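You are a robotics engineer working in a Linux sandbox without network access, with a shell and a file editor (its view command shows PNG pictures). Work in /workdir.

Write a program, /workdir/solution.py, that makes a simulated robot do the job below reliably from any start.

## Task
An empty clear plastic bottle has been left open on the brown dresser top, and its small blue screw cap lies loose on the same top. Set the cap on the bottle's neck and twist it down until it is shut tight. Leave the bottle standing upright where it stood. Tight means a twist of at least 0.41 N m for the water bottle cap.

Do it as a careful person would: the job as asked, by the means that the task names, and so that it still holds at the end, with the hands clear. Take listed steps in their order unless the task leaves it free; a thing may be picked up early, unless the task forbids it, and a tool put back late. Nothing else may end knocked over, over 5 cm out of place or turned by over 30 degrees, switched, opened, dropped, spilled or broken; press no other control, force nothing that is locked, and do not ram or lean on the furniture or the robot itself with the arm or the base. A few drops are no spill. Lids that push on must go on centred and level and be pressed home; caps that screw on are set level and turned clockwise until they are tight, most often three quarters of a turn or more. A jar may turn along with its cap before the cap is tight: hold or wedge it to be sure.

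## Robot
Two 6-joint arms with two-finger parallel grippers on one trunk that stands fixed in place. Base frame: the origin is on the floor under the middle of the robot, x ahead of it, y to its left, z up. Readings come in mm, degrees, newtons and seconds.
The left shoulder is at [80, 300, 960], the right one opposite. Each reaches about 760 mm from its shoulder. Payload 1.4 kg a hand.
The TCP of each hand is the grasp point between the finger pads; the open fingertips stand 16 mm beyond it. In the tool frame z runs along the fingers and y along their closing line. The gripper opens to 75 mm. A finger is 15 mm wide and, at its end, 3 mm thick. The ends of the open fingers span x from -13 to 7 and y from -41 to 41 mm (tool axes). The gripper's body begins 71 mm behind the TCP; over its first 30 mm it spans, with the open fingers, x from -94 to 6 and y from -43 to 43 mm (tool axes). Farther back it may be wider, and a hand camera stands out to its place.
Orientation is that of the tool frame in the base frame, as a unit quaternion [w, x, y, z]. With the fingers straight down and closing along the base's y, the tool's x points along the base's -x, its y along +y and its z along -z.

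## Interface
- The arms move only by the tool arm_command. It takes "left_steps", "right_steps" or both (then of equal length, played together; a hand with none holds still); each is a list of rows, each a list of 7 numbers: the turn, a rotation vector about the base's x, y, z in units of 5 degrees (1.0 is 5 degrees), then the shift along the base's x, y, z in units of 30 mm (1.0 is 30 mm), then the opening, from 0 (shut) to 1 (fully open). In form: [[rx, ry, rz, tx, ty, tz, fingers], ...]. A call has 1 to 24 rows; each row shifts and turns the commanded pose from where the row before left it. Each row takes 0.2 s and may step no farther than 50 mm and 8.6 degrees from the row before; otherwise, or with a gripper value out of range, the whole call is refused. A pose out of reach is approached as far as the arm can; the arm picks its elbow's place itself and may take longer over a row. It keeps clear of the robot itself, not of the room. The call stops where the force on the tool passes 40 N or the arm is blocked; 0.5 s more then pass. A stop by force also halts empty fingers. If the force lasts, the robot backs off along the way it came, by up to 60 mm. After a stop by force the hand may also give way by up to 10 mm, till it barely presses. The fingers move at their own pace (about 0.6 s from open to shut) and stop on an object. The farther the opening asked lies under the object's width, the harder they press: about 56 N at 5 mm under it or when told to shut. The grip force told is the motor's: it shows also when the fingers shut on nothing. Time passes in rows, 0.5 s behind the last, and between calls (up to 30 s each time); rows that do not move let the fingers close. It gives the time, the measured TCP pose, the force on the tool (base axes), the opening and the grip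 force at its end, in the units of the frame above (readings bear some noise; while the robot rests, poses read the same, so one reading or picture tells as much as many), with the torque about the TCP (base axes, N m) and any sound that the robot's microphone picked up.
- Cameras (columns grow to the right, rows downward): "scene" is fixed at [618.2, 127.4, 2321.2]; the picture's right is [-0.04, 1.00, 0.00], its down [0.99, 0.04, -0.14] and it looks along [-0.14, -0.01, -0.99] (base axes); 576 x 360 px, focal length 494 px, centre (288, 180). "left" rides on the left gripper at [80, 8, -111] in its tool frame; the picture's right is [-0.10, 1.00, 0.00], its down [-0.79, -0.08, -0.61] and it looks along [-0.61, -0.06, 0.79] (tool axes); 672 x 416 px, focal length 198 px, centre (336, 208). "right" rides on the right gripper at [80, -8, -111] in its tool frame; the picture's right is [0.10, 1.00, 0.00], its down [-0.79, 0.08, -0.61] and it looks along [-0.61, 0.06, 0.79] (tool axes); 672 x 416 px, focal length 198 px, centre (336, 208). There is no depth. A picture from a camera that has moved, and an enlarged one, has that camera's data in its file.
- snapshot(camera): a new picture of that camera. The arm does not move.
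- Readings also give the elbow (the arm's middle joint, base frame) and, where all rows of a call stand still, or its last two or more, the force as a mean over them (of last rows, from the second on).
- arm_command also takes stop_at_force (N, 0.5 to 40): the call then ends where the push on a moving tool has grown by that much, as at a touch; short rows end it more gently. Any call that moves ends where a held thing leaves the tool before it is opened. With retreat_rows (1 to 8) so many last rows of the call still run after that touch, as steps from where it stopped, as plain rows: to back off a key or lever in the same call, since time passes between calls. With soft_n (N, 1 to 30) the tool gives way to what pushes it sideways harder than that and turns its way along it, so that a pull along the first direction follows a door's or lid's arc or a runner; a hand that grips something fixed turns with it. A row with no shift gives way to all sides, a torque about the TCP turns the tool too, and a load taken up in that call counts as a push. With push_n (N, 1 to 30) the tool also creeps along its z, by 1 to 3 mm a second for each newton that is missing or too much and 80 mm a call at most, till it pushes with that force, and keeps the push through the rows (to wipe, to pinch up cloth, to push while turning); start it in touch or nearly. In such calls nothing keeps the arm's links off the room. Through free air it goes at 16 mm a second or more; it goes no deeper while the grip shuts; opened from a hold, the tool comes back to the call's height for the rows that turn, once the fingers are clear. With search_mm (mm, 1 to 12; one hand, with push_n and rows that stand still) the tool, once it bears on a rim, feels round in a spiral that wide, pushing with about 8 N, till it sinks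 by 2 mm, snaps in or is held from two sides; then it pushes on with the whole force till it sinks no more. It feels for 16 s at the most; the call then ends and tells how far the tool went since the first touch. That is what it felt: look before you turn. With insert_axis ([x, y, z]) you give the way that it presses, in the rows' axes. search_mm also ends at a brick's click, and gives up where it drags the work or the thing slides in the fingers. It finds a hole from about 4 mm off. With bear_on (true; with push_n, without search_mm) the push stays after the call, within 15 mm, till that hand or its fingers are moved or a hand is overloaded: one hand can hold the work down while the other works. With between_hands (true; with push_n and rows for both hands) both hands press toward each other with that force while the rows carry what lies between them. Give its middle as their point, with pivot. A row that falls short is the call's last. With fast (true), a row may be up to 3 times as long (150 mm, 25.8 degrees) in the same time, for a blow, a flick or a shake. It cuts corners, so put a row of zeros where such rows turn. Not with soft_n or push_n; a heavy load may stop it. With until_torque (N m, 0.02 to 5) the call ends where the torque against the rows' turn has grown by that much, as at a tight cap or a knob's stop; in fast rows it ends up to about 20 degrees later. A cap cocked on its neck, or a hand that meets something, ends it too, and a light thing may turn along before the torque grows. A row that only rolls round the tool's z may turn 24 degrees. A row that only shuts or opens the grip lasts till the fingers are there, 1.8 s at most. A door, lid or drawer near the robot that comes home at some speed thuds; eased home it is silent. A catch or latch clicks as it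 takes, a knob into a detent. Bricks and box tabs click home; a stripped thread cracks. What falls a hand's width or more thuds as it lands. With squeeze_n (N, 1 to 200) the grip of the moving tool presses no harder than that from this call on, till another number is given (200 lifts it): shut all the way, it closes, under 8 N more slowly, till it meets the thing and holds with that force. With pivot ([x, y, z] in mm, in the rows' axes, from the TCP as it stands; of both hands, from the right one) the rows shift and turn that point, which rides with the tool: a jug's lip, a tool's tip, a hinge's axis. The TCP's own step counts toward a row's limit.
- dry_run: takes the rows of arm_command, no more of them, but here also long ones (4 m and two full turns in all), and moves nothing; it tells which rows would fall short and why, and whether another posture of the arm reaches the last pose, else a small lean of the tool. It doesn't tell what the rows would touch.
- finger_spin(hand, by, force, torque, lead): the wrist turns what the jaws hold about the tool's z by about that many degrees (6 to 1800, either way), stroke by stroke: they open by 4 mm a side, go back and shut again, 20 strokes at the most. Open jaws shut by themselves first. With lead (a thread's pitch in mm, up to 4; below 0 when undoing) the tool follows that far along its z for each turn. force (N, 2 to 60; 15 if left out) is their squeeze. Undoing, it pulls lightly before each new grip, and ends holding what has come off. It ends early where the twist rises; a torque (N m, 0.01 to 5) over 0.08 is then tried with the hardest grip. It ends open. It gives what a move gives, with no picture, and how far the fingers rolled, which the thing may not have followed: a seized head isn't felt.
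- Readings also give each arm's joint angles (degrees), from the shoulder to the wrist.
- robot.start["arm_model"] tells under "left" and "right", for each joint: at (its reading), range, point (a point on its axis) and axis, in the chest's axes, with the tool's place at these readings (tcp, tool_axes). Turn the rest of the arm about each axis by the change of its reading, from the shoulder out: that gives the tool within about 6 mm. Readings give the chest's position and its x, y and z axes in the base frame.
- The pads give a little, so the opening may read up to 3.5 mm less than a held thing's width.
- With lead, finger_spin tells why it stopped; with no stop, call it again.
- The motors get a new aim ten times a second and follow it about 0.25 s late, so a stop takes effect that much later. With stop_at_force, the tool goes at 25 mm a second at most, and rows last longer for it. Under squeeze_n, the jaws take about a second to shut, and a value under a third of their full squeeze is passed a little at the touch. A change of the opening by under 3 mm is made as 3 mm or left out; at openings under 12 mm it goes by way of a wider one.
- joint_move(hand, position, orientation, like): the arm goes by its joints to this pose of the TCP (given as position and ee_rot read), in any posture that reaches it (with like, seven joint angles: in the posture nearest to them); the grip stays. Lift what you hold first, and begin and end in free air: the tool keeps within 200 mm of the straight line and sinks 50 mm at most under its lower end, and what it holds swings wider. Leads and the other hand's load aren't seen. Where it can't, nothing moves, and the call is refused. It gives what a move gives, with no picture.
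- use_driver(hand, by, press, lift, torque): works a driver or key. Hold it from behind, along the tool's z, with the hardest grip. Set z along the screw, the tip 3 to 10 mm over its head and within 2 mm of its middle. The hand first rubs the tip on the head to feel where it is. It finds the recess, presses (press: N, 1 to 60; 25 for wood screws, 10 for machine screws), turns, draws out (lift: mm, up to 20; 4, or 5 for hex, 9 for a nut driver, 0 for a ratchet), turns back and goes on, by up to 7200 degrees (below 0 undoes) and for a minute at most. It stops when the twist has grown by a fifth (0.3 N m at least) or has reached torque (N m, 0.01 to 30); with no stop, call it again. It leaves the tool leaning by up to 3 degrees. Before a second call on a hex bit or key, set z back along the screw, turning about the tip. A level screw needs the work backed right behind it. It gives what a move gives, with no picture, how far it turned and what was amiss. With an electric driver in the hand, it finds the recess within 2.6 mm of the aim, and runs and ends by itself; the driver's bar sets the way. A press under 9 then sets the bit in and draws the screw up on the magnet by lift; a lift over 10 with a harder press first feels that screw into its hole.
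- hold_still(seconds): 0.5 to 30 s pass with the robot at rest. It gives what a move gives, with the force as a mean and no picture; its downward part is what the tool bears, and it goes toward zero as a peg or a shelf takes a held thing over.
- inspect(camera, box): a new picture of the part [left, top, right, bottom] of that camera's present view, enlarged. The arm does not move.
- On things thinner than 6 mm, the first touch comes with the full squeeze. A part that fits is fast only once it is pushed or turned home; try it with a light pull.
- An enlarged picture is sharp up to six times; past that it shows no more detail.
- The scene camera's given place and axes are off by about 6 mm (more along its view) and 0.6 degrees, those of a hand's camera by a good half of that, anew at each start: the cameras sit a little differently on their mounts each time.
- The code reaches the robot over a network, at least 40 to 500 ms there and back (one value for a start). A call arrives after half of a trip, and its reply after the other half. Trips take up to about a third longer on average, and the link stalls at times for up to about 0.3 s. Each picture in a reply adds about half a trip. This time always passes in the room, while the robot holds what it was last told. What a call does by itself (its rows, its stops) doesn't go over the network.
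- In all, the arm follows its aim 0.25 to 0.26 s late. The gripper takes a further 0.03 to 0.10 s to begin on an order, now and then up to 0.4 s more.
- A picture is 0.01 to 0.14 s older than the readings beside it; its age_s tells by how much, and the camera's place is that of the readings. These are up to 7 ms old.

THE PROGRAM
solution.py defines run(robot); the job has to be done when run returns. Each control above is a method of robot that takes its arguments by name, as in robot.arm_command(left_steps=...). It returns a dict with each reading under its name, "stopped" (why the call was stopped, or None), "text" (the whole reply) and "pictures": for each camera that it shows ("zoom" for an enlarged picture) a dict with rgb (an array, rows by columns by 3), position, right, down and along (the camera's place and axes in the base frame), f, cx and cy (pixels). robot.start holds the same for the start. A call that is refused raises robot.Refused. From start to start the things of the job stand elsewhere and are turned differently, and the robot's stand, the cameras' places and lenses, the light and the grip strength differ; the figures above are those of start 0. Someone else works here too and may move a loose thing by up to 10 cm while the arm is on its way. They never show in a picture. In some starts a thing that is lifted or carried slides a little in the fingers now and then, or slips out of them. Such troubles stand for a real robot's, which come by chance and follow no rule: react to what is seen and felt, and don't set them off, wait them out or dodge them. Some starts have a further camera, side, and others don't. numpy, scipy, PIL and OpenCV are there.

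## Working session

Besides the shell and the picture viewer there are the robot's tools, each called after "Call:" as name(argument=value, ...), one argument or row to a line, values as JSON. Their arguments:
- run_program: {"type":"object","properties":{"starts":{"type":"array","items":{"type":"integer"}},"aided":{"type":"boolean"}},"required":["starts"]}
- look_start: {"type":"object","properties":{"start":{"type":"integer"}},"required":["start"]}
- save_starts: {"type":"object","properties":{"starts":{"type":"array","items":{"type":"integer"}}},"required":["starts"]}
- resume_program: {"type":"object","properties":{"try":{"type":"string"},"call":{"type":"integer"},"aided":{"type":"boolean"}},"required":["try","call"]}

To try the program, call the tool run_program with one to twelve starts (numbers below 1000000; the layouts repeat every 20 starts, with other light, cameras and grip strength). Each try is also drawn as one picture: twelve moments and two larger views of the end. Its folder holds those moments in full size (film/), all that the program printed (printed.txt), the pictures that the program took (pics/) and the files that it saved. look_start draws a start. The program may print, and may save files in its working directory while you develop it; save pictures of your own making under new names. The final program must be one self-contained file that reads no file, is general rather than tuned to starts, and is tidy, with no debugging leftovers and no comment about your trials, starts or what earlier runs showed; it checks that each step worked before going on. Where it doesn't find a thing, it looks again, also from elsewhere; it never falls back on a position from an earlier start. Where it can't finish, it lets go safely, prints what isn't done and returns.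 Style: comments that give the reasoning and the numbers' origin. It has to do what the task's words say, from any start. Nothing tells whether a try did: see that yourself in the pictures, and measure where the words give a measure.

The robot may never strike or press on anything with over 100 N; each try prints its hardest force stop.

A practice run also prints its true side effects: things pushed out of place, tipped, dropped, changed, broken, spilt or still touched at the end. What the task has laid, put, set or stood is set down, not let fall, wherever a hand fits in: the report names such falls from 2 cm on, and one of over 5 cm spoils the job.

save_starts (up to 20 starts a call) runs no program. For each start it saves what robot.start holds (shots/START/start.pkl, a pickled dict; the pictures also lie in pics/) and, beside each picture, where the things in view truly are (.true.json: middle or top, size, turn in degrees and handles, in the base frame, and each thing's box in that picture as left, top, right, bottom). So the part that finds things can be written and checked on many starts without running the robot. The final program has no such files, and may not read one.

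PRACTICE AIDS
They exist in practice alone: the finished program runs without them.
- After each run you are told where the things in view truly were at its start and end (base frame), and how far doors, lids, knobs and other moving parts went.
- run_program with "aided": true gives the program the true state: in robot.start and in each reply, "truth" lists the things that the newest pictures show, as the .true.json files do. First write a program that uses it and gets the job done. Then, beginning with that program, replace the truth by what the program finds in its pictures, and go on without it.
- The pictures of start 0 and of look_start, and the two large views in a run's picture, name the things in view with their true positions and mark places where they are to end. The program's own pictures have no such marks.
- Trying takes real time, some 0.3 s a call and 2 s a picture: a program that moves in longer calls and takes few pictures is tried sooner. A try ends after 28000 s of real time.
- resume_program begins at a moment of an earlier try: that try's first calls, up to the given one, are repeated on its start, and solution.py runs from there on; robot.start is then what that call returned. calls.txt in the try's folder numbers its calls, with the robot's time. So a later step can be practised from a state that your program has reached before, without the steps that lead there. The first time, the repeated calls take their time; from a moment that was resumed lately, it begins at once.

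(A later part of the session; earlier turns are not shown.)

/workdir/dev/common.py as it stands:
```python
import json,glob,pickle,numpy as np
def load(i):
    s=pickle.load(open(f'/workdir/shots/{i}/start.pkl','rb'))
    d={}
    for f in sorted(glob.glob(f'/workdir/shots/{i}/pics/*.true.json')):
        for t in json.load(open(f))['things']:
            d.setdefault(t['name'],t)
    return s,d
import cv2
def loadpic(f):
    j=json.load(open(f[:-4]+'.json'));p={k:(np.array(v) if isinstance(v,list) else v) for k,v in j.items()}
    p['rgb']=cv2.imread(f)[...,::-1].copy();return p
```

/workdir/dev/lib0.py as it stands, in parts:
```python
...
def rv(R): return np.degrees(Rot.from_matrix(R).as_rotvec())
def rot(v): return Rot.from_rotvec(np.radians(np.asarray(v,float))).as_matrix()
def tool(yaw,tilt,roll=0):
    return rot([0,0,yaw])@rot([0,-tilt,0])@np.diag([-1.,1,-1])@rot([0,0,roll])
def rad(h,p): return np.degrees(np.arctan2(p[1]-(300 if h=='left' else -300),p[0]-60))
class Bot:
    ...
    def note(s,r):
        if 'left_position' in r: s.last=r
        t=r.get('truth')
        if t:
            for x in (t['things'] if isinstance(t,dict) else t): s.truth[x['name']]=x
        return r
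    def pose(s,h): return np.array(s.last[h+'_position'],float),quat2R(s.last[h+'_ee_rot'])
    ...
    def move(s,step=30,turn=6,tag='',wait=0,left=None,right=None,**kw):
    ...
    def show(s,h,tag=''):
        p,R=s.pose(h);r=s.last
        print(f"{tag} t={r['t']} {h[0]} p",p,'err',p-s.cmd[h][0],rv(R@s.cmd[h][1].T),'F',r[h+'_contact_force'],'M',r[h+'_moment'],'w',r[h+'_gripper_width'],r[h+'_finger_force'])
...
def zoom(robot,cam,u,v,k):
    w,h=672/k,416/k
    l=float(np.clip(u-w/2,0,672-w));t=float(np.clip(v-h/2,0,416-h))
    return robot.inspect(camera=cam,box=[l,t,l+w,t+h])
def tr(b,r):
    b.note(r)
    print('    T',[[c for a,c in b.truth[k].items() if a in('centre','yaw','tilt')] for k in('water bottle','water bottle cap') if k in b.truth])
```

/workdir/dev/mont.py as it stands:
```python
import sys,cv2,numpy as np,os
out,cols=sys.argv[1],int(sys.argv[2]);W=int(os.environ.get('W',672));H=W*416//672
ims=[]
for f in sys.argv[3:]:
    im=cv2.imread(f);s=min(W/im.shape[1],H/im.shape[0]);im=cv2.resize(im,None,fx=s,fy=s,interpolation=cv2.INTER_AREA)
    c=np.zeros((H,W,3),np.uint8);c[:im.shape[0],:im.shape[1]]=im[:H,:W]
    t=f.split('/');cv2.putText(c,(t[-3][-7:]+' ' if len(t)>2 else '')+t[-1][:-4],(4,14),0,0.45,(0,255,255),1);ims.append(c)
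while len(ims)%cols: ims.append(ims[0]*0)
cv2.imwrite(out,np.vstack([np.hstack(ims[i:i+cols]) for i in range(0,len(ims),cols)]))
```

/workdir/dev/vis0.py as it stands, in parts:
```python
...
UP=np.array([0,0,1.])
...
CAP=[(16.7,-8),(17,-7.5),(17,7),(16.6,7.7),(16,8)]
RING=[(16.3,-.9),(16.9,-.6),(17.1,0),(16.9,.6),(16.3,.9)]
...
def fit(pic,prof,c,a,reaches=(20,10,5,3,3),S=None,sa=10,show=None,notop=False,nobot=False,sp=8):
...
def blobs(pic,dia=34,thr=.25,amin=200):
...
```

Call:
resume_program(
  try="005_start17",
  call=23,
  aided=true,
)

```text
start 17: the program ran to its end; ended at 54 s after 24 calls; force stops 0; side effects: water bottle was pushed out of place; water bottle is still touched; picture: runs/010_start17/film.png
truly, at the start (base frame, mm): water bottle middle [669.0, -40.0, 1033.0], turned -83.0 degrees; walnut middle [575.0, -267.0, 938.0], turned 110.0 degrees; walnut middle [592.0, -297.0, 942.0], turned 42.0 degrees; walnut middle [595.0, -226.0, 939.0], turned 123.0 degrees; nut bowl middle [624.0, -260.0, 940.0], turned -180.0 degrees; water bottle cap middle [620.0, 220.0, 930.0], turned -180.0 degrees; walnut middle [631.0, -264.0, 941.0], turned 25.0 degrees; walnut middle [633.0, -226.0, 941.0], turned -21.0 degrees; walnut middle [643.0, -295.0, 939.0], turned 60.0 degrees; walnut middle [665.0, -244.0, 942.0], turned -129.0 degrees; dresser top drawer middle [663.0, 170.0, 785.0], slid to 0.0 (shut 0.0, open 300.0); pomegranate middle [660.0, -459.0, 957.0], turned -175.0 degrees; pomegranate middle [606.0, -522.0, 953.0], turned 114.0 degrees; pomegranate bowl middle [644.0, -530.0, 948.0], turned -180.0 degrees; sideboard left door middle [520.0, -248.0, 515.0], turned to 0.0 degrees (shut 0.0, open 95.0); pomegranate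 middle [630.0, -613.0, 963.0], turned -76.0 degrees
truly, at the end (base frame, mm): water bottle middle [360.0, 127.0, 879.0], turned -51.0 degrees; water bottle cap middle [358.0, 131.0, 989.0], turned 156.0 degrees; dresser top drawer middle [663.0, 170.0, 785.0], slid to 0.0 (shut 0.0, open 300.0); dresser third drawer middle [663.0, 170.0, 592.0], slid to 0.0 (shut 0.0, open 300.0); walnut middle [595.0, -226.0, 939.0], turned 123.0 degrees; walnut middle [633.0, -226.0, 941.0], turned -21.0 degrees
truly, parts that move: dresser top drawer slides from 0 (shut) to 300 (open) mm: 0 at the start, 0 to 0 on the way, 0 at the end; sideboard left door turns from 0 (shut) to 95 (open) degrees: 0 at the start, 0 to 0 on the way, 0 at the end; dresser third drawer slides from 0 (shut) to 300 (open) mm: 0 at the start, 0 to 0 on the way, 0 at the end; mulberries tin lid turns from 0 (shut) to 115 (open) degrees: -0 at the start, -0 to -0 on the way, -0 at the end
, 0.04, 0.06] w 33.0 16.7
    T [[[360.0, 129.0, 887.0], -51.0, 1], [[366.0, 128.0, 1009.0], 159.0, 14]]
   h 4.3 lat [3.3 0.5] tilt [11.1 -0.5] q 1.00 0.99 [5.7 0.9 3.7]
touch t=40.0 l p [ 372.1  127.3 1007.4] err [-0.  -2.5  0.8] [ 0.4  0.2 -0.2] F [2.4, -1.5, 3.2] M [0.06, 0.07, -0.01] w 33.0 17.2
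    T [[[359.0, 129.0, 884.0], -51.0, 2], [[366.0, 128.0, 1001.0], 159.0, 14]]
   h -0.3 lat [ 2.8 -0.2] tilt [11.4 -0.4] q 1.00 0.96 [6.  0.5 3.6]
hook t=41.5 l p [ 370.7  128.3 1007.3] err [ 3.  -4.   1.9] [-0.1 -0.4 -0.2] F [2.0, -2.5, 3.1] M [0.0, 0.01, 0.08] w 33.0 17.0
    T [[[358.0, 129.0, 884.0], -51.0, 2], [[365.0, 129.0, 1001.0], 159.0, 13]]
   h -0.3 lat [ 2.5 -0.3] tilt [10.9 -0.2] q 1.00 0.96 [6.2 0.9 3.6]
hook t=42.9 l p [ 368.4  129.5 1007.3] err [ 5.1 -5.3  3.2] [-0.3 -1.1 -0.3] F [2.3, -1.5, 3.4] M [-0.04, -0.05, 0.0] w 33.0 16.1
    T [[[357.0, 131.0, 883.0], -51.0, 2], [[362.0, 130.0, 1001.0], 159.0, 13]]
   h -0.2 lat [ 2.1 -0.3] tilt [10.2 -0.3] q 0.99 0.95 [6.3 0.6 3.7]
hook t=44.3 l p [ 365.3  131.2 1007.1] err [ 6.4 -6.1  4.2] [-0.5 -1.4 -0.2] F [3.7, -2.6, 3.2] M [0.0, 0.06, -0.03] w 33.0 17.0
    T [[[355.0, 132.0, 883.0], -50.0, 1], [[360.0, 132.0, 1001.0], 159.0, 12]]
   h -0.1 lat [ 1.1 -0.3] tilt [ 9.8 -0.3] q 0.99 0.95 [5.8 0.8 3.8]
hook t=46.2 l p [ 360.4  134.1 1002.3] err [ 5.9 -5.7  0.7] [-0.2 -0.9 -0.3] F [3.6, -1.7, 1.2] M [-0.05, -0.07, 0.0] w 33.0 16.9
    T [[[355.0, 132.0, 883.0], -50.0, 1], [[354.0, 135.0, 996.0], 159.0, 13]]
   h -5.3 lat [-4.1  0.1] tilt [10.7 -0.3] q 1.00 0.93 [6.  1.  3.8]
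level t=49.0 l p [361.8 133.5 998.4] err [ 1.1 -2.8  1.9] [ 0.2  0.1 -0.2] F [2.2, -1.6, 3.3] M [0.08, 0.06, 0.01] w 33.0 16.8
    T [[[355.0, 131.0, 880.0], -50.0, 2], [[356.0, 134.0, 992.0], 159.0, 9]]
   h -6.4 lat [-2.4 -0.2] tilt [ 6.4 -0. ] q 0.97 0.97 [6.2 0.9 4.1]
level t=52.2 l p [365.6 130.2 993.1] err [-1.1 -2.7  1.8] [ 0.4  0.4 -0.3] F [0.4, 0.4, 3.2] M [0.0, 0.13, 0.0] w 32.5 17.2
    T [[[359.0, 126.0, 877.0], -51.0, 3], [[359.0, 132.0, 987.0], 156.0, 3]]
   h -7.7 lat [-7.3  0.1] tilt [ 0.1 -0.1] q 0.88 0.68 [8.  0.6 3. ]
 t=52.2 r p [370.  138.  887.2] err [-0.2 -1.5 -9.8] [-1.4  1.1 -0.2] F [-0.5, -2.0, 0.1] M [0.09, 0.02, 0.03] w 53.7 17.2
open t=54.1 l p [364.9 130.4 989.4] err [-1.8 -2.5 -1.9] [ 0.4  0.3 -0.4] F [1.3, -0.3, 0.9] M [0.01, 0.08, -0.01] w 52.5 0.0
    T [[[360.0, 127.0, 879.0], -51.0, 2], [[358.0, 131.0, 989.0], 156.0, 2]]
   h -16.7 lat [-3.5 -0.1] tilt [ 0.  -0.2] q 0.92 0.58 [ 7.8 -0.2  6.9]
```

```bash
cd /workdir/runs/010*; pwd; grep -E '^   h|^[a-z]' printed.txt | cut -c1-75 | head -14; W=400 python3 /workdir/dev/mont.py /workdir/dev/m.png 3 $(ls pics/*zoom.png | tail -6); tail -3 calls.txt
```

```text
/workdir/runs/010_start17
dn t=33.0 l p [ 363.6  128.1 1028.1] err [-0.9 -0.2  0.2] [ 0.  -0.  -0.1] 
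   h 16.2 lat [-1.6 -2.1] tilt [-1.3 -0.4] q 1.00 1.00 [5.9 1.  4.2]
dn t=35.3 l p [ 370.3  124.5 1018.4] err [-2.  -1.9 -1.5] [ 0.1  0.  -0.4] 
   h 7.7 lat [ 2.5 -3.5] tilt [11.9 -0.1] q 0.99 0.99 [6.1 0.8 3.5]
dn t=36.9 l p [ 372.4  127.8 1017.1] err [-2.  -1.4 -0.1] [ 0.4  0.  -0.2] 
   h 6.4 lat [2.8 0.6] tilt [11.9  0.1] q 1.00 0.99 [6.2 0.9 3.6]
dn t=38.3 l p [ 372.6  127.5 1014.9] err [-1.6 -1.1  1.1] [ 0.3 -0.  -0.2] 
   h 4.3 lat [3.3 0.5] tilt [11.1 -0.5] q 1.00 0.99 [5.7 0.9 3.7]
touch t=40.0 l p [ 372.1  127.3 1007.4] err [-0.  -2.5  0.8] [ 0.4  0.2 -0.
   h -0.3 lat [ 2.8 -0.2] tilt [11.4 -0.4] q 1.00 0.96 [6.  0.5 3.6]
hook t=41.5 l p [ 370.7  128.3 1007.3] err [ 3.  -4.   1.9] [-0.1 -0.4 -0.2
   h -0.3 lat [ 2.5 -0.3] tilt [10.9 -0.2] q 1.00 0.96 [6.2 0.9 3.6]
hook t=42.9 l p [ 368.4  129.5 1007.3] err [ 5.1 -5.3  3.2] [-0.3 -1.1 -0.3
   h -0.2 lat [ 2.1 -0.3] tilt [10.2 -0.3] q 0.99 0.95 [6.3 0.6 3.7]
45 52.3 s inspect
46 54.1 s arm_command
47 54.2 s inspect
```

View /workdir/dev/m.png

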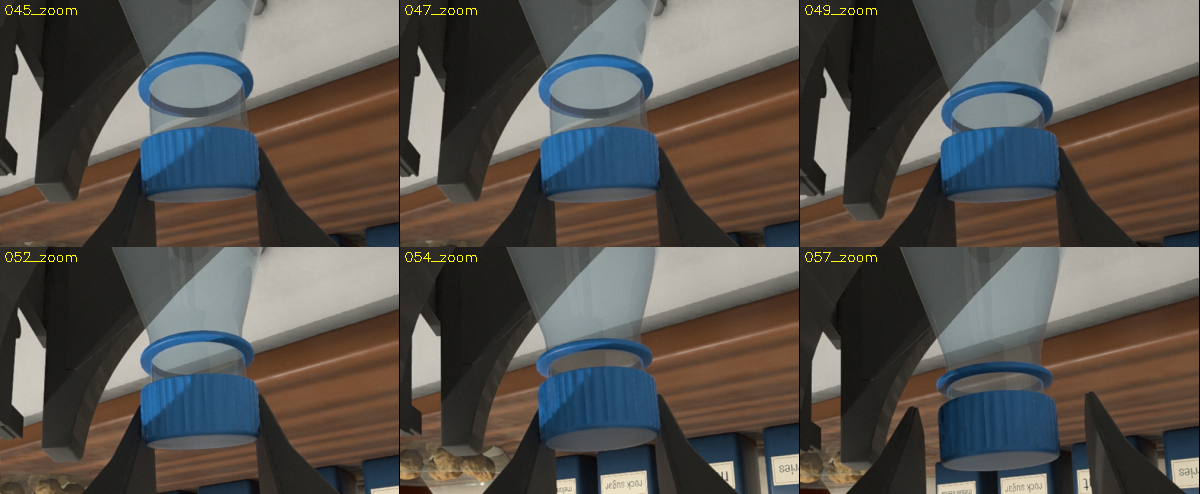

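```bash
cd /workdir/dev; cat > e7.py <<'E'
def run(robot):
    b=Bot(robot)
    b.grip={'left':.7,'right':0}
    r=zoom(robot,'left',336,172,4);tr(b,r);pic=r['pictures']['zoom']
    ring,ra,q,m=fit(pic,RING,[361,134,973],UP,notop=True);print(ring,ra*57.3,q)
    c=ring+ra*15.5
    p,R=b.pose('left')
    R0=tool(rad('left',c),0);R0=rot(np.degrees(np.cross(UP,ra)))@R0
    b.move(left=(c+ra*40,R,.8),tag='up',step=15)
    b.move(left=(c+ra*40,R0),tag='axial')
    ca=ra
    for goal in (25,10,10):
        pic=robot.snapshot(camera='left')['pictures']['left'] if goal==25 else None
        r=zoom(robot,'left',336,185,4);tr(b,r);pic=r['pictures']['zoom']
        c,ca,q,m=fit(pic,CAP,c,ca,nobot=True,reaches=(40,20,10,5,3,3))
        p,R=b.pose('left');print('   cap in tool',R.T@(c-p),R.T@ca*57.3,q)
        d=c+ca*goal-p;assert np.linalg.norm(d)<40
        b.move(left=(b.cmd['left'][0]+d,rot(np.degrees(np.cross(-R[:,2],ca)))@b.cmd['left'][1]),tag='servo',step=4)
    r=zoom(robot,'left',336,185,4);tr(b,r)
    b.move(left=(None,None,0),squeeze_n=20,wait=3,tag='close')
    r=zoom(robot,'left',336,185,4);tr(b,r)
    for k in range(2):
        r=robot.finger_spin(hand='left',by=360,force=20,torque=.5,lead=3);b.note(r)
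        print([l for l in r['text'].split('\n') if not l.startswith(('chest','right j','left j','left_j','right_j','left_el','right_el'))],r['stopped'])
        r=zoom(robot,'left',336,185,4);tr(b,r)
E
cat lib0.py vis0.py e7.py > ../solution.py
```

```text
(no output)
```

Call:
resume_program(
  try="010_start17",
  call=46,
  aided=true,
)

```text
start 17: the program ran to its end; ended at 123 s after 17 calls; force stops 0; side effects: water bottle was pushed out of place; water bottle is still touched; water bottle/cap is still touched; picture: runs/011_start17/film.png
truly, at the start (base frame, mm): water bottle middle [669.0, -40.0, 1033.0], turned -83.0 degrees; walnut middle [575.0, -267.0, 938.0], turned 110.0 degrees; walnut middle [592.0, -297.0, 942.0], turned 42.0 degrees; walnut middle [595.0, -226.0, 939.0], turned 123.0 degrees; nut bowl middle [624.0, -260.0, 940.0], turned -180.0 degrees; water bottle cap middle [620.0, 220.0, 930.0], turned -180.0 degrees; walnut middle [631.0, -264.0, 941.0], turned 25.0 degrees; walnut middle [633.0, -226.0, 941.0], turned -21.0 degrees; walnut middle [643.0, -295.0, 939.0], turned 60.0 degrees; walnut middle [665.0, -244.0, 942.0], turned -129.0 degrees; dresser top drawer middle [663.0, 170.0, 785.0], slid to 0.0 (shut 0.0, open 300.0); pomegranate middle [660.0, -459.0, 957.0], turned -175.0 degrees; pomegranate middle [606.0, -522.0, 953.0], turned 114.0 degrees; pomegranate bowl middle [644.0, -530.0, 948.0], turned -180.0 degrees; sideboard left door middle [520.0, -248.0, 515.0], turned to 0.0 degrees (shut 0.0, open 95.0); pomegranate middle [630.0, -613.0, 963.0], turned -76.0 degrees
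truly, at the end (base frame, mm): water bottle middle [359.0, 128.0, 882.0], turned -51.0 degrees; water bottle cap middle [360.0, 133.0, 991.0], turned 56.0 degrees; dresser top drawer middle [663.0, 170.0, 785.0], slid to 0.0 (shut 0.0, open 300.0); dresser third drawer middle [663.0, 170.0, 592.0], slid to 0.0 (shut 0.0, open 300.0); walnut middle [595.0, -226.0, 939.0], turned 123.0 degrees
truly, parts that move: dresser top drawer slides from 0 (shut) to 300 (open) mm: 0 at the start, 0 to 0 on the way, 0 at the end; sideboard left door turns from 0 (shut) to 95 (open) degrees: 0 at the start, 0 to 0 on the way, 0 at the end; dresser third drawer slides from 0 (shut) to 300 (open) mm: 0 at the start, 0 to 0 on the way, 0 at the end; mulberries tin lid turns from 0 (shut) to 115 (open) degrees: -0 at the start, -0 to -0 on the way, -0 at the end
.7  1.3  0.2] [-2.6 -5.  -0.1] F [-4.2, 2.0, -2.9] M [-0.03, -0.03, -0.02] w 60.5 0.0
    T [[[360.0, 127.0, 879.0], -51.0, 2], [[358.0, 131.0, 989.0], 156.0, 2]]
   cap in tool [ 5.4  0.6 40.2] [ -4.6  -0.5 -57.1] 0.9102564102564102
servo t=59.4 l p [ 362.7  132.6 1017.9] err [ 0.3 -0.2  5.3] [-4.1 -6.8 -0.1] F [-0.4, 0.3, 1.2] M [0.01, 0.02, -0.06] w 60.5 0.0
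    T [[[360.0, 127.0, 880.0], -51.0, 2], [[358.0, 132.0, 989.0], 156.0, 2]]
   cap in tool [ 3.2  0.2 29.4] [ -2.3  -0.4 -57.3] 0.8717948717948718
servo t=61.2 l p [360.6 134.2 997.8] err [-0.1  0.6  4.7] [-3.8 -6.3 -0. ] F [-2.5, 1.2, 0.8] M [-0.06, 0.02, -0.03] w 60.5 0.1
    T [[[360.0, 127.0, 880.0], -51.0, 2], [[358.0, 132.0, 990.0], 156.0, 2]]
   cap in tool [-1.1 -1.4  9.5] [  0.5  -0.  -57.3] 0.8205128205128205
servo t=62.1 l p [360.8 134.  996.1] err [-0.1  2.1  2.5] [-3.4 -5.7 -0. ] F [-2.9, 1.9, -0.5] M [-0.04, 0.01, -0.03] w 60.5 0.0
    T [[[360.0, 127.0, 880.0], -51.0, 2], [[358.0, 132.0, 990.0], 156.0, 2]]
close t=65.4 l p [361.8 132.6 995. ] err [0.9 0.7 1.4] [-3.6 -5.9 -0. ] F [0.6, 0.7, 0.4] M [-0.12, 0.0, -0.02] w 32.8 16.3
    T [[[359.0, 127.0, 880.0], -51.0, 3], [[359.0, 132.0, 990.0], 156.0, 3]]
['t: 96.2', 'left_position: [357.2, 130.4, 988.0]', 'left_ee_rot: [-0.005, 0.974, 0.226, -0.003]', 'left_contact_force: [2.7, -0.8, 1.2]', 'left_moment: [-0.07, 0.01, -0.02]', 'left_gripper_width: 32.5', 'left_finger_force: 16.4', 'right_position: [370.7, 139.4, 890.8]', 'right_ee_rot: [0.618, -0.325, 0.64, 0.321]', 'right_contact_force: [0.2, -2.1, -0.5]', 'right_moment: [0.01, 0.09, -0.06]', 'right_gripper_width: 53.7', 'right_finger_force: 17.2', 'fingers rolled: 103.0', 'strokes: 5', 'stopped: the arm has no room for the strokes'] the arm has no room for the strokes
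    T [[[359.0, 127.0, 881.0], -52.0, 3], [[360.0, 133.0, 990.0], 56.0, 3]]
['t: 122.8', 'left_position: [354.6, 129.3, 981.3]', 'left_ee_rot: [-0.011, 0.975, 0.221, -0.002]', 'left_contact_force: [3.1, -1.8, 1.9]', 'left_moment: [-0.07, 0.05, 0.02]', 'left_gripper_width: 31.8', 'left_finger_force: 16.5', 'right_position: [370.5, 139.8, 891.8]', 'right_ee_rot: [0.619, -0.326, 0.638, 0.322]', 'right_contact_force: [-1.0, 0.0, -1.0]', 'right_moment: [0.05, 0.04, -0.06]', 'right_gripper_width: 53.7', 'right_finger_force: 17.3', 'fingers rolled: 3.0', 'strokes: 3', 'stopped: the arm has no room for the strokes'] the arm has no room for the strokes
    T [[[359.0, 128.0, 882.0], -51.0, 3], [[360.0, 133.0, 991.0], 56.0, 3]]
```

```bash
cd /workdir/runs/011*; pwd; head -16 printed.txt | cut -c1-150; W=400 python3 /workdir/dev/mont.py /workdir/dev/m.png 3 $(ls pics/*.png | tail -9); tail -8 calls.txt
```

```text
/workdir/runs/011_start17
    T [[[360.0, 127.0, 879.0], -51.0, 2], [[358.0, 131.0, 989.0], 156.0, 2]]
[363.2 131.1 972.6] [ 0.8  0.5 57.3] 1.0
up t=55.5 l p [ 366.1  130.5 1023.2] err [ 2.1 -1.  -4.9] [-0.   0.1  0.1] F [-1.1, 0.5, -2.5] M [-0.01, -0.08, 0.02] w 60.5 0.0
axial t=57.7 l p [ 363.3  132.8 1028.3] err [-0.7  1.3  0.2] [-2.6 -5.  -0.1] F [-4.2, 2.0, -2.9] M [-0.03, -0.03, -0.02] w 60.5 0.0
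    T [[[360.0, 127.0, 879.0], -51.0, 2], [[358.0, 131.0, 989.0], 156.0, 2]]
   cap in tool [ 5.4  0.6 40.2] [ -4.6  -0.5 -57.1] 0.9102564102564102
servo t=59.4 l p [ 362.7  132.6 1017.9] err [ 0.3 -0.2  5.3] [-4.1 -6.8 -0.1] F [-0.4, 0.3, 1.2] M [0.01, 0.02, -0.06] w 60.5 0.0
    T [[[360.0, 127.0, 880.0], -51.0, 2], [[358.0, 132.0, 989.0], 156.0, 2]]
   cap in tool [ 3.2  0.2 29.4] [ -2.3  -0.4 -57.3] 0.8717948717948718
servo t=61.2 l p [360.6 134.2 997.8] err [-0.1  0.6  4.7] [-3.8 -6.3 -0. ] F [-2.5, 1.2, 0.8] M [-0.06, 0.02, -0.03] w 60.5 0.1
    T [[[360.0, 127.0, 880.0], -51.0, 2], [[358.0, 132.0, 990.0], 156.0, 2]]
   cap in tool [-1.1 -1.4  9.5] [  0.5  -0.  -57.3] 0.8205128205128205
servo t=62.1 l p [360.8 134.  996.1] err [-0.1  2.1  2.5] [-3.4 -5.7 -0. ] F [-2.9, 1.9, -0.5] M [-0.04, 0.01, -0.03] w 60.5 0.0
    T [[[360.0, 127.0, 880.0], -51.0, 2], [[358.0, 132.0, 990.0], 156.0, 2]]
close t=65.4 l p [361.8 132.6 995. ] err [0.9 0.7 1.4] [-3.6 -5.9 -0. ] F [0.6, 0.7, 0.4] M [-0.12, 0.0, -0.02] w 32.8 16.3
    T [[[359.0, 127.0, 880.0], -51.0, 3], [[359.0, 132.0, 990.0], 156.0, 3]]
56 62.1 s arm_command
57 62.2 s inspect
58 65.4 s arm_command
59 65.5 s inspect
60 96.2 s finger_spin
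61 96.3 s inspect
62 122.8 s finger_spin
63 122.8 s inspect
```

View /workdir/dev/m.png

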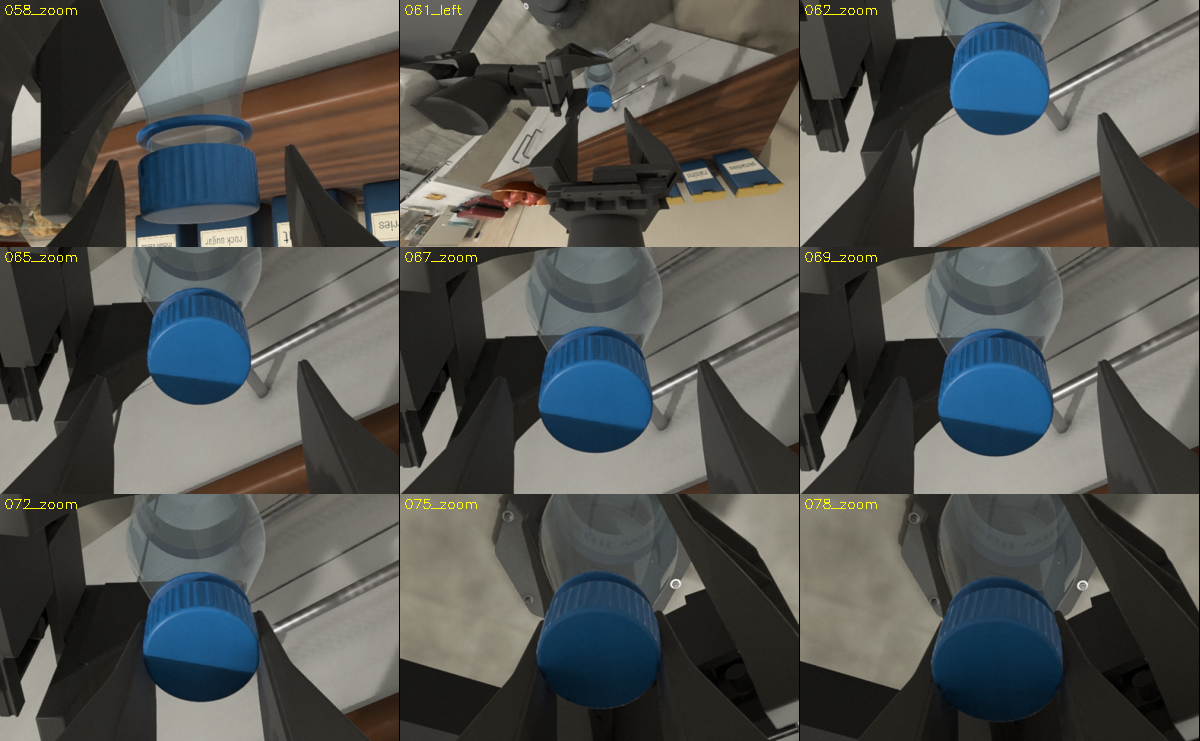

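```bash
cd /workdir/dev; cat > t2.py <<'E'
from common import *;from kin import *
np.set_printoptions(precision=0,suppress=True,linewidth=150)
s,d=load(0)
K={h:Kin(s['arm_model'][h],np.array(s['chest position'])) for h in ('left','right')}
L,R=K['left'],K['right']
def rad(h,p): return np.degrees(np.arctan2(p[1]-(300 if h=='left' else -300),p[0]-60))
for k in K.values(): k.rng=k.rng.copy();k.rng[4]=[-120,120]
for x in (370,400):
 for y in (100,160,220):
  for z in (900,930,960):
    p=np.array([x,y,z],float);o=[]
    for roll in (-100,0,100):
        q,e=L.ik(p+[0,0,15],tool(rad('left',p),0,roll));o+=[q[3],q[4]]
    Rr=tool(rad('right',p),90);q,e=R.ik(p-[0,0,100]+15*Rr[:,2],Rr)
    print(p,'L elbow,pitch',np.array(o),'R',q[[1,3,4]],'yawdiff',round(rad('right',p)-rad('left',p)))
E
python3 t2.py
```

```text
[370. 100. 900.] L elbow,pitch [94. 65. 77. 70. 94. 65.] R [ 60. 127. -96.] yawdiff 85
[370. 100. 930.] L elbow,pitch [88. 71. 71. 77. 88. 71.] R [ 52. 129. -92.] yawdiff 85
[370. 100. 960.] L elbow,pitch [82. 78. 63. 84. 82. 78.] R [ 45. 132. -87.] yawdiff 85
[370. 160. 900.] L elbow,pitch [102.  63.  87.  67. 102.  63.] R [ 62. 114. -86.] yawdiff 80
[370. 160. 930.] L elbow,pitch [96. 69. 82. 73. 96. 69.] R [ 56. 117. -82.] yawdiff 80
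[370. 160. 960.] L elbow,pitch [90. 76. 75. 80. 90. 76.] R [ 50. 119. -78.] yawdiff 80
[370. 220. 900.] L elbow,pitch [107.  62.  94.  65. 107.  62.] R [ 66.  99. -76.] yawdiff 74
[370. 220. 930.] L elbow,pitch [102.  68.  88.  71. 102.  68.] R [ 61. 102. -73.] yawdiff 74
[370. 220. 960.] L elbow,pitch [95. 75. 82. 78. 95. 75.] R [ 55. 104. -69.] yawdiff 74
[400. 100. 900.] L elbow,pitch [86. 67. 67. 74. 86. 67.] R [ 60. 122. -92.] yawdiff 80
[400. 100. 930.] L elbow,pitch [80. 74. 60. 81. 80. 74.] R [ 54. 125. -88.] yawdiff 80
[400. 100. 960.] L elbow,pitch [73. 81. 50. 89. 73. 81.] R [ 47. 127. -84.] yawdiff 80
[400. 160. 900.] L elbow,pitch [94. 65. 78. 70. 94. 65.] R [ 63. 109. -83.] yawdiff 76
[400. 160. 930.] L elbow,pitch [89. 71. 72. 76. 89. 71.] R [ 57. 112. -79.] yawdiff 76
[400. 160. 960.] L elbow,pitch [82. 78. 64. 84. 82. 78.] R [ 51. 114. -75.] yawdiff 76
[400. 220. 900.] L elbow,pitch [99. 63. 84. 68. 99. 63.] R [ 68.  94. -72.] yawdiff 70
[400. 220. 930.] L elbow,pitch [94. 70. 79. 74. 94. 70.] R [ 62.  97. -69.] yawdiff 70
[400. 220. 960.] L elbow,pitch [88. 77. 71. 81. 88. 77.] R [ 57.  99. -66.] yawdiff 70
```

```bash
cd /workdir/dev; cat > e8.py <<'E'
def run(robot):
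    b=Bot(robot)
    b.grip={'left':.7,'right':0}
    p,R=b.pose('left')
    b.move(left=(p+[0,0,45],R,.8),tag='up',step=15)
    W=np.array([385,200,930.]);Rr=tool(rad('right',W),90)
    b.move(right=(W-[0,0,101]+15*Rr[:,2],Rr),step=10)
    c=W+[0,0,-2];ca=UP;yaw=rad('left',c)
    b.move(left=(c+ca*35,tool(yaw,0,-80)),tag='axial')
    def look(reach=(40,20,10,5,3,3)):
        nonlocal c,ca
        r=zoom(robot,'left',336,185,4);tr(b,r);pic=r['pictures']['zoom']
        if reach[0]>40: c=min(blobs(pic),key=lambda p:np.linalg.norm(p-c))
        c,ca,q,m=fit(pic,CAP,c,ca,nobot=True,reaches=reach)
        p,R=b.pose('left');print('   cap in tool',R.T@(c-p),R.T@ca*57.3,round(q,2))
    def servo(goal):
        p,R=b.pose('left');d=c+ca*goal-p;assert np.linalg.norm(d)<45
        b.move(left=(b.cmd['left'][0]+d,rot(np.degrees(np.cross(-R[:,2],ca)))@b.cmd['left'][1]),tag='servo',step=4)
    look((41,20,10,5,3,3));servo(18)
    for k in range(3):
        look();servo(10);look()
        b.move(left=(None,None,0),squeeze_n=30,wait=2,tag='close')
        look()
        for j in range(4):
            r=b.move(left=(b.cmd['left'][0]-ca*.8,rot(-ca*40)@b.cmd['left'][1]),turn=8,tag='twist',until_torque=.5)
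            tr(b,r)
            if r['stopped']: break
        b.show('right')
        look()
        if r['stopped']: print(r['text'][-300:]);return
        b.move(left=(None,None,.8),wait=1,tag='open')
        b.move(left=(b.cmd['left'][0]+ca*8,rot(ca*160)@b.cmd['left'][1]),turn=8,tag='back')
E
cat lib0.py vis0.py e8.py > ../solution.py
```

```text
(no output)
```

Call:
resume_program(
  try="010_start17",
  call=46,
  aided=true,
)

```text
start 17: the program ran to its end; ended at 91 s after 26 calls; force stops 0; side effects: water bottle was pushed out of place; water bottle is still touched; water bottle/cap is still touched; picture: runs/012_start17/film.png
truly, at the start (base frame, mm): water bottle middle [669.0, -40.0, 1033.0], turned -83.0 degrees; walnut middle [575.0, -267.0, 938.0], turned 110.0 degrees; walnut middle [592.0, -297.0, 942.0], turned 42.0 degrees; walnut middle [595.0, -226.0, 939.0], turned 123.0 degrees; nut bowl middle [624.0, -260.0, 940.0], turned -180.0 degrees; water bottle cap middle [620.0, 220.0, 930.0], turned -180.0 degrees; walnut middle [631.0, -264.0, 941.0], turned 25.0 degrees; walnut middle [633.0, -226.0, 941.0], turned -21.0 degrees; walnut middle [643.0, -295.0, 939.0], turned 60.0 degrees; walnut middle [665.0, -244.0, 942.0], turned -129.0 degrees; dresser top drawer middle [663.0, 170.0, 785.0], slid to 0.0 (shut 0.0, open 300.0); pomegranate middle [660.0, -459.0, 957.0], turned -175.0 degrees; pomegranate middle [606.0, -522.0, 953.0], turned 114.0 degrees; pomegranate bowl middle [644.0, -530.0, 948.0], turned -180.0 degrees; sideboard left door middle [520.0, -248.0, 515.0], turned to 0.0 degrees (shut 0.0, open 95.0); pomegranate middle [630.0, -613.0, 963.0], turned -76.0 degrees
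truly, at the end (base frame, mm): water bottle middle [386.0, 200.0, 825.0], turned -52.0 degrees; water bottle cap middle [379.0, 197.0, 932.0], turned -105.0 degrees; dresser top drawer middle [663.0, 170.0, 785.0], slid to 0.0 (shut 0.0, open 300.0); dresser third drawer middle [663.0, 170.0, 592.0], slid to 0.0 (shut 0.0, open 300.0); raisins tin middle [814.0, 230.0, 972.0], turned -90.0 degrees; mulberries tin middle [814.0, 120.0, 972.0], turned -90.0 degrees; raisins tin lid middle [813.0, 230.0, 1025.0], turned to -0.0 degrees (shut 0.0, open 115.0); mulberries tin lid middle [813.0, 120.0, 1025.0], turned to -0.0 degrees (shut 0.0, open 115.0)
truly, parts that move: dresser top drawer slides from 0 (shut) to 300 (open) mm: 0 at the start, 0 to 0 on the way, 0 at the end; sideboard left door turns from 0 (shut) to 95 (open) degrees: 0 at the start, 0 to 0 on the way, 0 at the end; dresser third drawer slides from 0 (shut) to 300 (open) mm: 0 at the start, 0 to 0 on the way, 0 at the end; raisins tin lid turns from 0 (shut) to 115 (open) degrees: -0 at the start, -0 to -0 on the way, -0 at the end; mulberries tin lid turns from 0 (shut) to 115 (open) degrees: -0 at the start, -0 to -0 on the way, -0 at the end
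04.0, 831.0], -48.0, 3], [[380.0, 200.0, 939.0], 0.0, 3]]
 t=74.6 r p [393.1 214.5 842. ] err [-0.1  1.9 13. ] [2.2 0.2 0.3] F [-1.4, -1.5, 2.2] M [0.17, 0.25, -0.02] w 53.7 17.1
    T [[[384.0, 204.0, 831.0], -48.0, 3], [[380.0, 200.0, 939.0], 0.0, 3]]
   cap in tool [-0.   0.9  9.9] [  0.7  -0.3 -57.3] 0.78
open t=76.0 l p [377.9 199.8 947.3] err [ 2.3  0.  -1.1] [-0.7  0.1  0.7] F [1.7, -0.8, -0.3] M [-0.04, -0.04, 0.01] w 59.7 0.1
back t=80.8 l p [377.6 199.8 956.6] err [2.3 0.4 0.2] [ 0.4  0.3 -0.3] F [3.9, -1.6, 1.4] M [0.01, 0.01, -0.05] w 59.7 0.1
    T [[[384.0, 203.0, 831.0], -48.0, 3], [[379.0, 200.0, 939.0], 0.0, 3]]
   cap in tool [-3.2  0.1 20.8] [  2.   -1.2 -57.3] 0.97
servo t=82.2 l p [378.9 203.3 949.8] err [1.8 1.2 4.1] [-0.2 -0.3  0.4] F [-1.7, 0.5, 0.1] M [0.0, 0.06, -0.04] w 59.7 0.0
    T [[[384.0, 203.0, 831.0], -48.0, 3], [[379.0, 200.0, 939.0], 0.0, 3]]
   cap in tool [ 1.9 -0.5 13.8] [ -0.4   0.3 -57.3] 0.94
close t=84.8 l p [379.8 203.6 948.8] err [2.7 1.5 3.1] [ 0.2 -0.5  0.2] F [-1.1, 0.5, 0.2] M [-0.05, -0.01, -0.01] w 32.6 27.1
    T [[[384.0, 203.0, 831.0], -48.0, 3], [[379.0, 201.0, 939.0], 0.0, 3]]
   cap in tool [ 3.   0.9 12.1] [ -0.6   1.  -57.3] 0.77
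twist t=86.7 l p [381.2 201.7 948.6] err [ 4.  -0.4  3.7] [-0.5 -1.   1.2] F [0.8, 0.7, 1.5] M [0.02, 0.04, 0.09] w 32.6 27.3
    T [[[384.0, 204.0, 830.0], -48.0, 4], [[378.0, 200.0, 938.0], -39.0, 4]]
twist t=88.3 l p [380.4 199.4 948.1] err [ 3.2 -2.7  4. ] [-1.4 -0.9  1. ] F [1.3, -0.3, 2.5] M [-0.1, 0.09, 0.1] w 32.6 27.7
    T [[[383.0, 205.0, 830.0], -48.0, 4], [[376.0, 200.0, 937.0], -79.0, 4]]
twist t=90.5 l p [381.3 195.1 943.2] err [ 4.1 -7.1 -0.1] [-3.  -1.1 10.7] F [-2.5, 1.2, 0.2] M [-0.06, -0.12, -0.12] w 32.6 27.1
   STOP stopped in row 5 (left hand): the torque grew by the amount asked; the commanded pose is now the measured one
    T [[[386.0, 200.0, 825.0], -52.0, 4], [[379.0, 197.0, 932.0], -105.0, 4]]
 t=90.5 r p [396.9 211.1 837.1] err [ 3.7 -1.5  8.1] [ 0.4 -0.5 -1.2] F [0.8, -0.3, -0.6] M [-0.12, 0.11, 0.11] w 53.7 16.4
    T [[[386.0, 200.0, 825.0], -52.0, 4], [[379.0, 197.0, 932.0], -105.0, 4]]
   cap in tool [ 2.2  0.8 11.7] [ -1.8   0.1 -57.3] 0.79
lbow: [193.7, -94.1, 1097.0]
left joints allow a turn about the tool's z of: [90.0, -150.0]
chest position: [0.1, -0.1, 960.2]
chest axes: [[1.0, 0.0, 0.0], [0.0, 1.0, 0.0], [0.0, 0.0, 1.0]]
stopped in row 5 (left hand): the torque grew by the amount asked; the commanded pose is now the measured one
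```

```bash
cd /workdir/runs/012*; pwd; head -c -1900 printed.txt | cut -c1-135;  tail -3 calls.txt
```

```text
/workdir/runs/012_start17
up t=55.4 l p [ 366.8  130.8 1032.9] err [ 1.9  0.6 -1.4] [-0.  -0.3  0.2] F [2.1, -2.0, 1.0] M [0.05, 0.02, -0.04] w 60.5 0.0
 t=58.0 r p [394.1 213.5 843.1] err [ 0.9  0.9 14.1] [ 1.5 -1.2  0.4] F [-2.4, -2.8, -0.1] M [0.1, -0.07, -0.08] w 53.7 17.4
axial t=62.0 l p [385.2 200.8 963.3] err [0.2 0.8 0.3] [ 0.7 -0.4 -0.7] F [1.5, -1.2, 0.5] M [0.07, 0.01, 0.0] w 60.5 0.0
    T [[[384.0, 202.0, 831.0], -48.0, 3], [[378.0, 201.0, 941.0], 159.0, 3]]
   cap in tool [ 1.2  7.5 24.6] [  3.2  -0.  -57.2] 0.94
servo t=63.5 l p [379.4 203.4 954.1] err [ 2.   1.7 -2.2] [0.2 0.7 0. ] F [4.0, -0.7, 0.7] M [-0.06, 0.05, -0.02] w 60.5 0.1
    T [[[384.0, 202.0, 831.0], -48.0, 3], [[378.0, 201.0, 941.0], 159.0, 3]]
   cap in tool [ 2.7  0.5 14.6] [  1.9   0.5 -57.3] 0.9
servo t=64.7 l p [377.1 200.9 949.7] err [ 1.6  1.4 -1.9] [-0.2  0.6 -0.3] F [6.2, -1.7, 0.7] M [-0.01, 0.07, -0.04] w 60.5 0.0
    T [[[384.0, 203.0, 831.0], -48.0, 3], [[378.0, 201.0, 941.0], 159.0, 3]]
   cap in tool [-0.6 -0.3 10.7] [  0.3  -0.3 -57.3] 0.84
close t=67.3 l p [377.6 200.9 949.4] err [ 2.1  1.4 -2.2] [0.1 0.4 0.1] F [3.4, -0.4, 0.2] M [-0.06, 0.07, -0.03] w 32.8 27.0
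    T [[[384.0, 203.0, 831.0], -48.0, 3], [[378.0, 201.0, 941.0], 159.0, 3]]
   cap in tool [-0.   0.6 10.1] [ -0.1  -0.3 -57.3] 0.76
twist t=69.3 l p [378.5 201.5 950.3] err [ 3.   1.9 -0.5] [-0.1 -0.6  1. ] F [-0.6, 0.2, -0.2] M [-0.13, -0.17, 0.11] w 32.8 27.1
    T [[[383.0, 204.0, 832.0], -48.0, 2], [[378.0, 202.0, 942.0], 120.0, 2]]
twist t=71.1 l p [380.5 200.3 951.2] err [4.9 0.7 1.2] [-0.7 -1.4  0.6] F [0.2, 1.8, -0.4] M [-0.18, -0.12, 0.07] w 32.8 27.0
    T [[[383.0, 204.0, 833.0], -48.0, 2], [[380.0, 201.0, 942.0], 80.0, 2]]
twist t=72.8 l p [381.2 198.9 948.9] err [ 5.6 -0.8 -0.3] [-0.8 -0.7  1. ] F [6.5, -1.8, 3.0] M [-0.19, -0.08, 0.1] w 32.6 26.8
    T [[[384.0, 203.0, 831.0], -48.0, 3], [[380.0, 200.0, 940.0], 40.0, 3]]
twist t=74.6 l p [380.8 198.2 947.9] err [ 5.2 -1.6 -0.5] [-1.  -0.6  1.2] F [4.0, -1.8, 1.0] M [-0.15, -0.23, 0.08] w 32.6 26.6
    T [[[384.0, 204.0, 831.0], -48.0, 3], [[380.0, 200.0, 939.0], 0.0, 3]]
 t=74.6 r p [393.1 214.5 842. ] err [-0.1  1.9 13. ] [2.2 0.2 0.3] F [-1.4, -1.5, 2.2] M [0.17, 0.25, -0.02] w 53.7 17.1
    T [[[384.0, 204.0, 831.0], -48.0, 3], [[380.0, 200.0, 939.0], 0.0, 3]]
   cap in tool [-0.   0.9  9.9] [  0.7  -0.3 -57.3] 0.78
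open t=76.0 l p [377.9 199.8 947.3] err [ 2.3  0.  -1.1] [-0.7  0.1  0.7] F [1.7, -0.8, -0.3] M [-0.04, -0.04, 0.01] w 59.7 0.1
back t=80.8 l p [377.6 199.8 956.6] err [2.3 0.4 0.2] [ 0.4  0.3 -0.3] F [3.9, -1.6, 1.4] M [0.01, 0.01, -0.05] w 59.7 0.1
    T [[[384.0, 203.0, 831.0], -48.0, 
70 88.3 s arm_command
71 90.5 s arm_command
72 90.6 s inspect
```

```bash
cd /workdir/dev; cat > e9.py <<'E'
def run(robot):
    b=Bot(robot)
    b.grip={'left':0,'right':0}
    import io,contextlib
    R00=b.pose('left')[1];tot=0
    for sq,n,a in ((30,9,4),(200,9,4)):
      for k in range(n):
        ax=b.pose('left')[1][:,2];tot+=a
        with contextlib.redirect_stdout(io.StringIO()):
            r=b.move(left=(None,rot(ax*a)@b.cmd['left'][1]),turn=2,wait=3,squeeze_n=sq)
        p,R=b.pose('left');pr=b.pose('right')[0];T=b.truth
        Mr=np.array(r['right_moment'])+np.cross((pr-p)/1000,r['right_contact_force'])
        print(tot,'roll %.1f'%(rv(R@R00.T)@ax),'Ml %.2f Mr %.2f'%(-np.dot(r['left_moment'],ax),Mr@ax),'cap',T['water bottle cap']['yaw'],'bot',T['water bottle']['yaw'],T['water bottle']['tilt'],'F',np.array(r['left_contact_force']),r['left_finger_force'],r['left_gripper_width'],[l for l in r['text'].split('\n') if 'sound' in l or 'heard' in l])
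E
cat lib0.py vis0.py e9.py > ../solution.py
```

```text
(no output)
```

Call:
resume_program(
  try="012_start17",
  call=71,
  aided=true,
)

```text
start 17: the program ran to its end; ended at 122 s after 18 calls; force stops 0; side effects: water bottle was pushed out of place; water bottle is still touched; water bottle/cap is still touched; picture: runs/013_start17/film.png
truly, at the start (base frame, mm): water bottle middle [669.0, -40.0, 1033.0], turned -83.0 degrees; walnut middle [575.0, -267.0, 938.0], turned 110.0 degrees; walnut middle [592.0, -297.0, 942.0], turned 42.0 degrees; walnut middle [595.0, -226.0, 939.0], turned 123.0 degrees; nut bowl middle [624.0, -260.0, 940.0], turned -180.0 degrees; water bottle cap middle [620.0, 220.0, 930.0], turned -180.0 degrees; walnut middle [631.0, -264.0, 941.0], turned 25.0 degrees; walnut middle [633.0, -226.0, 941.0], turned -21.0 degrees; walnut middle [643.0, -295.0, 939.0], turned 60.0 degrees; walnut middle [665.0, -244.0, 942.0], turned -129.0 degrees; dresser top drawer middle [663.0, 170.0, 785.0], slid to 0.0 (shut 0.0, open 300.0); pomegranate middle [660.0, -459.0, 957.0], turned -175.0 degrees; pomegranate middle [606.0, -522.0, 953.0], turned 114.0 degrees; pomegranate bowl middle [644.0, -530.0, 948.0], turned -180.0 degrees; sideboard left door middle [520.0, -248.0, 515.0], turned to 0.0 degrees (shut 0.0, open 95.0); pomegranate middle [630.0, -613.0, 963.0], turned -76.0 degrees
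truly, at the end (base frame, mm): water bottle middle [386.0, 185.0, 822.0], turned -102.0 degrees; water bottle cap middle [374.0, 184.0, 928.0], turned -157.0 degrees; dresser top drawer middle [663.0, 170.0, 785.0], slid to 0.0 (shut 0.0, open 300.0); dresser third drawer middle [663.0, 170.0, 592.0], slid to 0.0 (shut 0.0, open 300.0); raisins tin middle [814.0, 230.0, 972.0], turned -90.0 degrees; mulberries tin middle [814.0, 120.0, 972.0], turned -90.0 degrees
truly, parts that move: dresser top drawer slides from 0 (shut) to 300 (open) mm: 0 at the start, 0 to 0 on the way, 0 at the end; sideboard left door turns from 0 (shut) to 95 (open) degrees: 0 at the start, 0 to 0 on the way, 0 at the end; dresser third drawer slides from 0 (shut) to 300 (open) mm: 0 at the start, 0 to 0 on the way, 0 at the end; raisins tin lid turns from 0 (shut) to 115 (open) degrees: -0 at the start, -0 to -0 on the way, -0 at the end; mulberries tin lid turns from 0 (shut) to 115 (open) degrees: -0 at the start, -0 to -0 on the way, -0 at the end
4 roll 1.0 Ml 0.33 Mr 0.20 cap -106.0 bot -52.0 4 F [-0.3  0.9  0. ] 27.1 32.6 []
8 roll 3.5 Ml 0.56 Mr 0.38 cap -108.0 bot -54.0 4 F [ 2.7 -1.2  0.5] 26.9 32.6 []
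12 roll 7.3 Ml 0.64 Mr 0.51 cap -109.0 bot -55.0 5 F [ 5.3 -2.   0.4] 26.9 32.5 []
16 roll 11.3 Ml 0.68 Mr 0.48 cap -109.0 bot -55.0 5 F [ 1.9 -0.2  0.3] 26.9 32.6 []
20 roll 15.2 Ml 0.68 Mr 0.55 cap -110.0 bot -56.0 5 F [ 4.3 -2.   0.9] 26.3 32.5 []
24 roll 19.1 Ml 0.71 Mr 0.63 cap -111.0 bot -57.0 5 F [ 3.3 -3.2  1. ] 26.0 32.5 []
28 roll 22.7 Ml 0.71 Mr 0.60 cap -113.0 bot -58.0 5 F [ 5.2 -4.   1.5] 26.6 32.5 []
32 roll 26.7 Ml 0.76 Mr 0.62 cap -114.0 bot -59.0 5 F [ 4.1 -3.2  1.4] 27.1 32.6 []
36 roll 31.9 Ml 0.60 Mr 0.57 cap -119.0 bot -64.0 5 F [ 2.7 -3.6  0.7] 27.3 32.6 []
40 roll 36.5 Ml 0.51 Mr 0.52 cap -124.0 bot -69.0 5 F [ 3.5 -3.   0.9] 56.4 32.6 []
44 roll 41.3 Ml 0.40 Mr 0.41 cap -129.0 bot -74.0 5 F [ 2.6 -2.6  0.3] 56.8 32.6 []
48 roll 44.7 Ml 0.47 Mr 0.38 cap -132.0 bot -77.0 5 F [ 2.1 -2.6  0.9] 56.4 32.6 []
52 roll 48.6 Ml 0.49 Mr 0.44 cap -136.0 bot -81.0 5 F [ 2.6 -3.   1.4] 56.5 32.6 []
56 roll 52.0 Ml 0.64 Mr 0.56 cap -140.0 bot -84.0 5 F [ 3.1 -3.9  1.5] 57.1 32.6 []
60 roll 55.7 Ml 0.67 Mr 0.58 cap -143.0 bot -88.0 5 F [ 3.4 -4.4  2. ] 56.2 32.6 []
64 roll 60.1 Ml 0.63 Mr 0.56 cap -148.0 bot -93.0 6 F [ 3.1 -3.9  1.3] 56.4 32.6 []
68 roll 65.0 Ml 0.51 Mr 0.50 cap -153.0 bot -97.0 6 F [ 2.3 -4.8  1.1] 56.7 32.6 []
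72 roll 69.4 Ml 0.44 Mr 0.41 cap -157.0 bot -102.0 6 F [ 2.1 -3.7  1.2] 56.7 32.6 []
```

```bash
cd /workdir/dev; python3 - <<'E'
s=open('e9.py').read()
s=s.replace("for sq,n,a in ((30,9,4),(200,9,4)):\n","for sq,n,a,sr in ((30,5,4,30),(200,8,4,200)):\n      b.move(right=(None,None),squeeze_n=sr,wait=3)\n")
open('e9.py','w').write(s)
E
cat lib0.py vis0.py e9.py > ../solution.py
```

```text
(no output)
```

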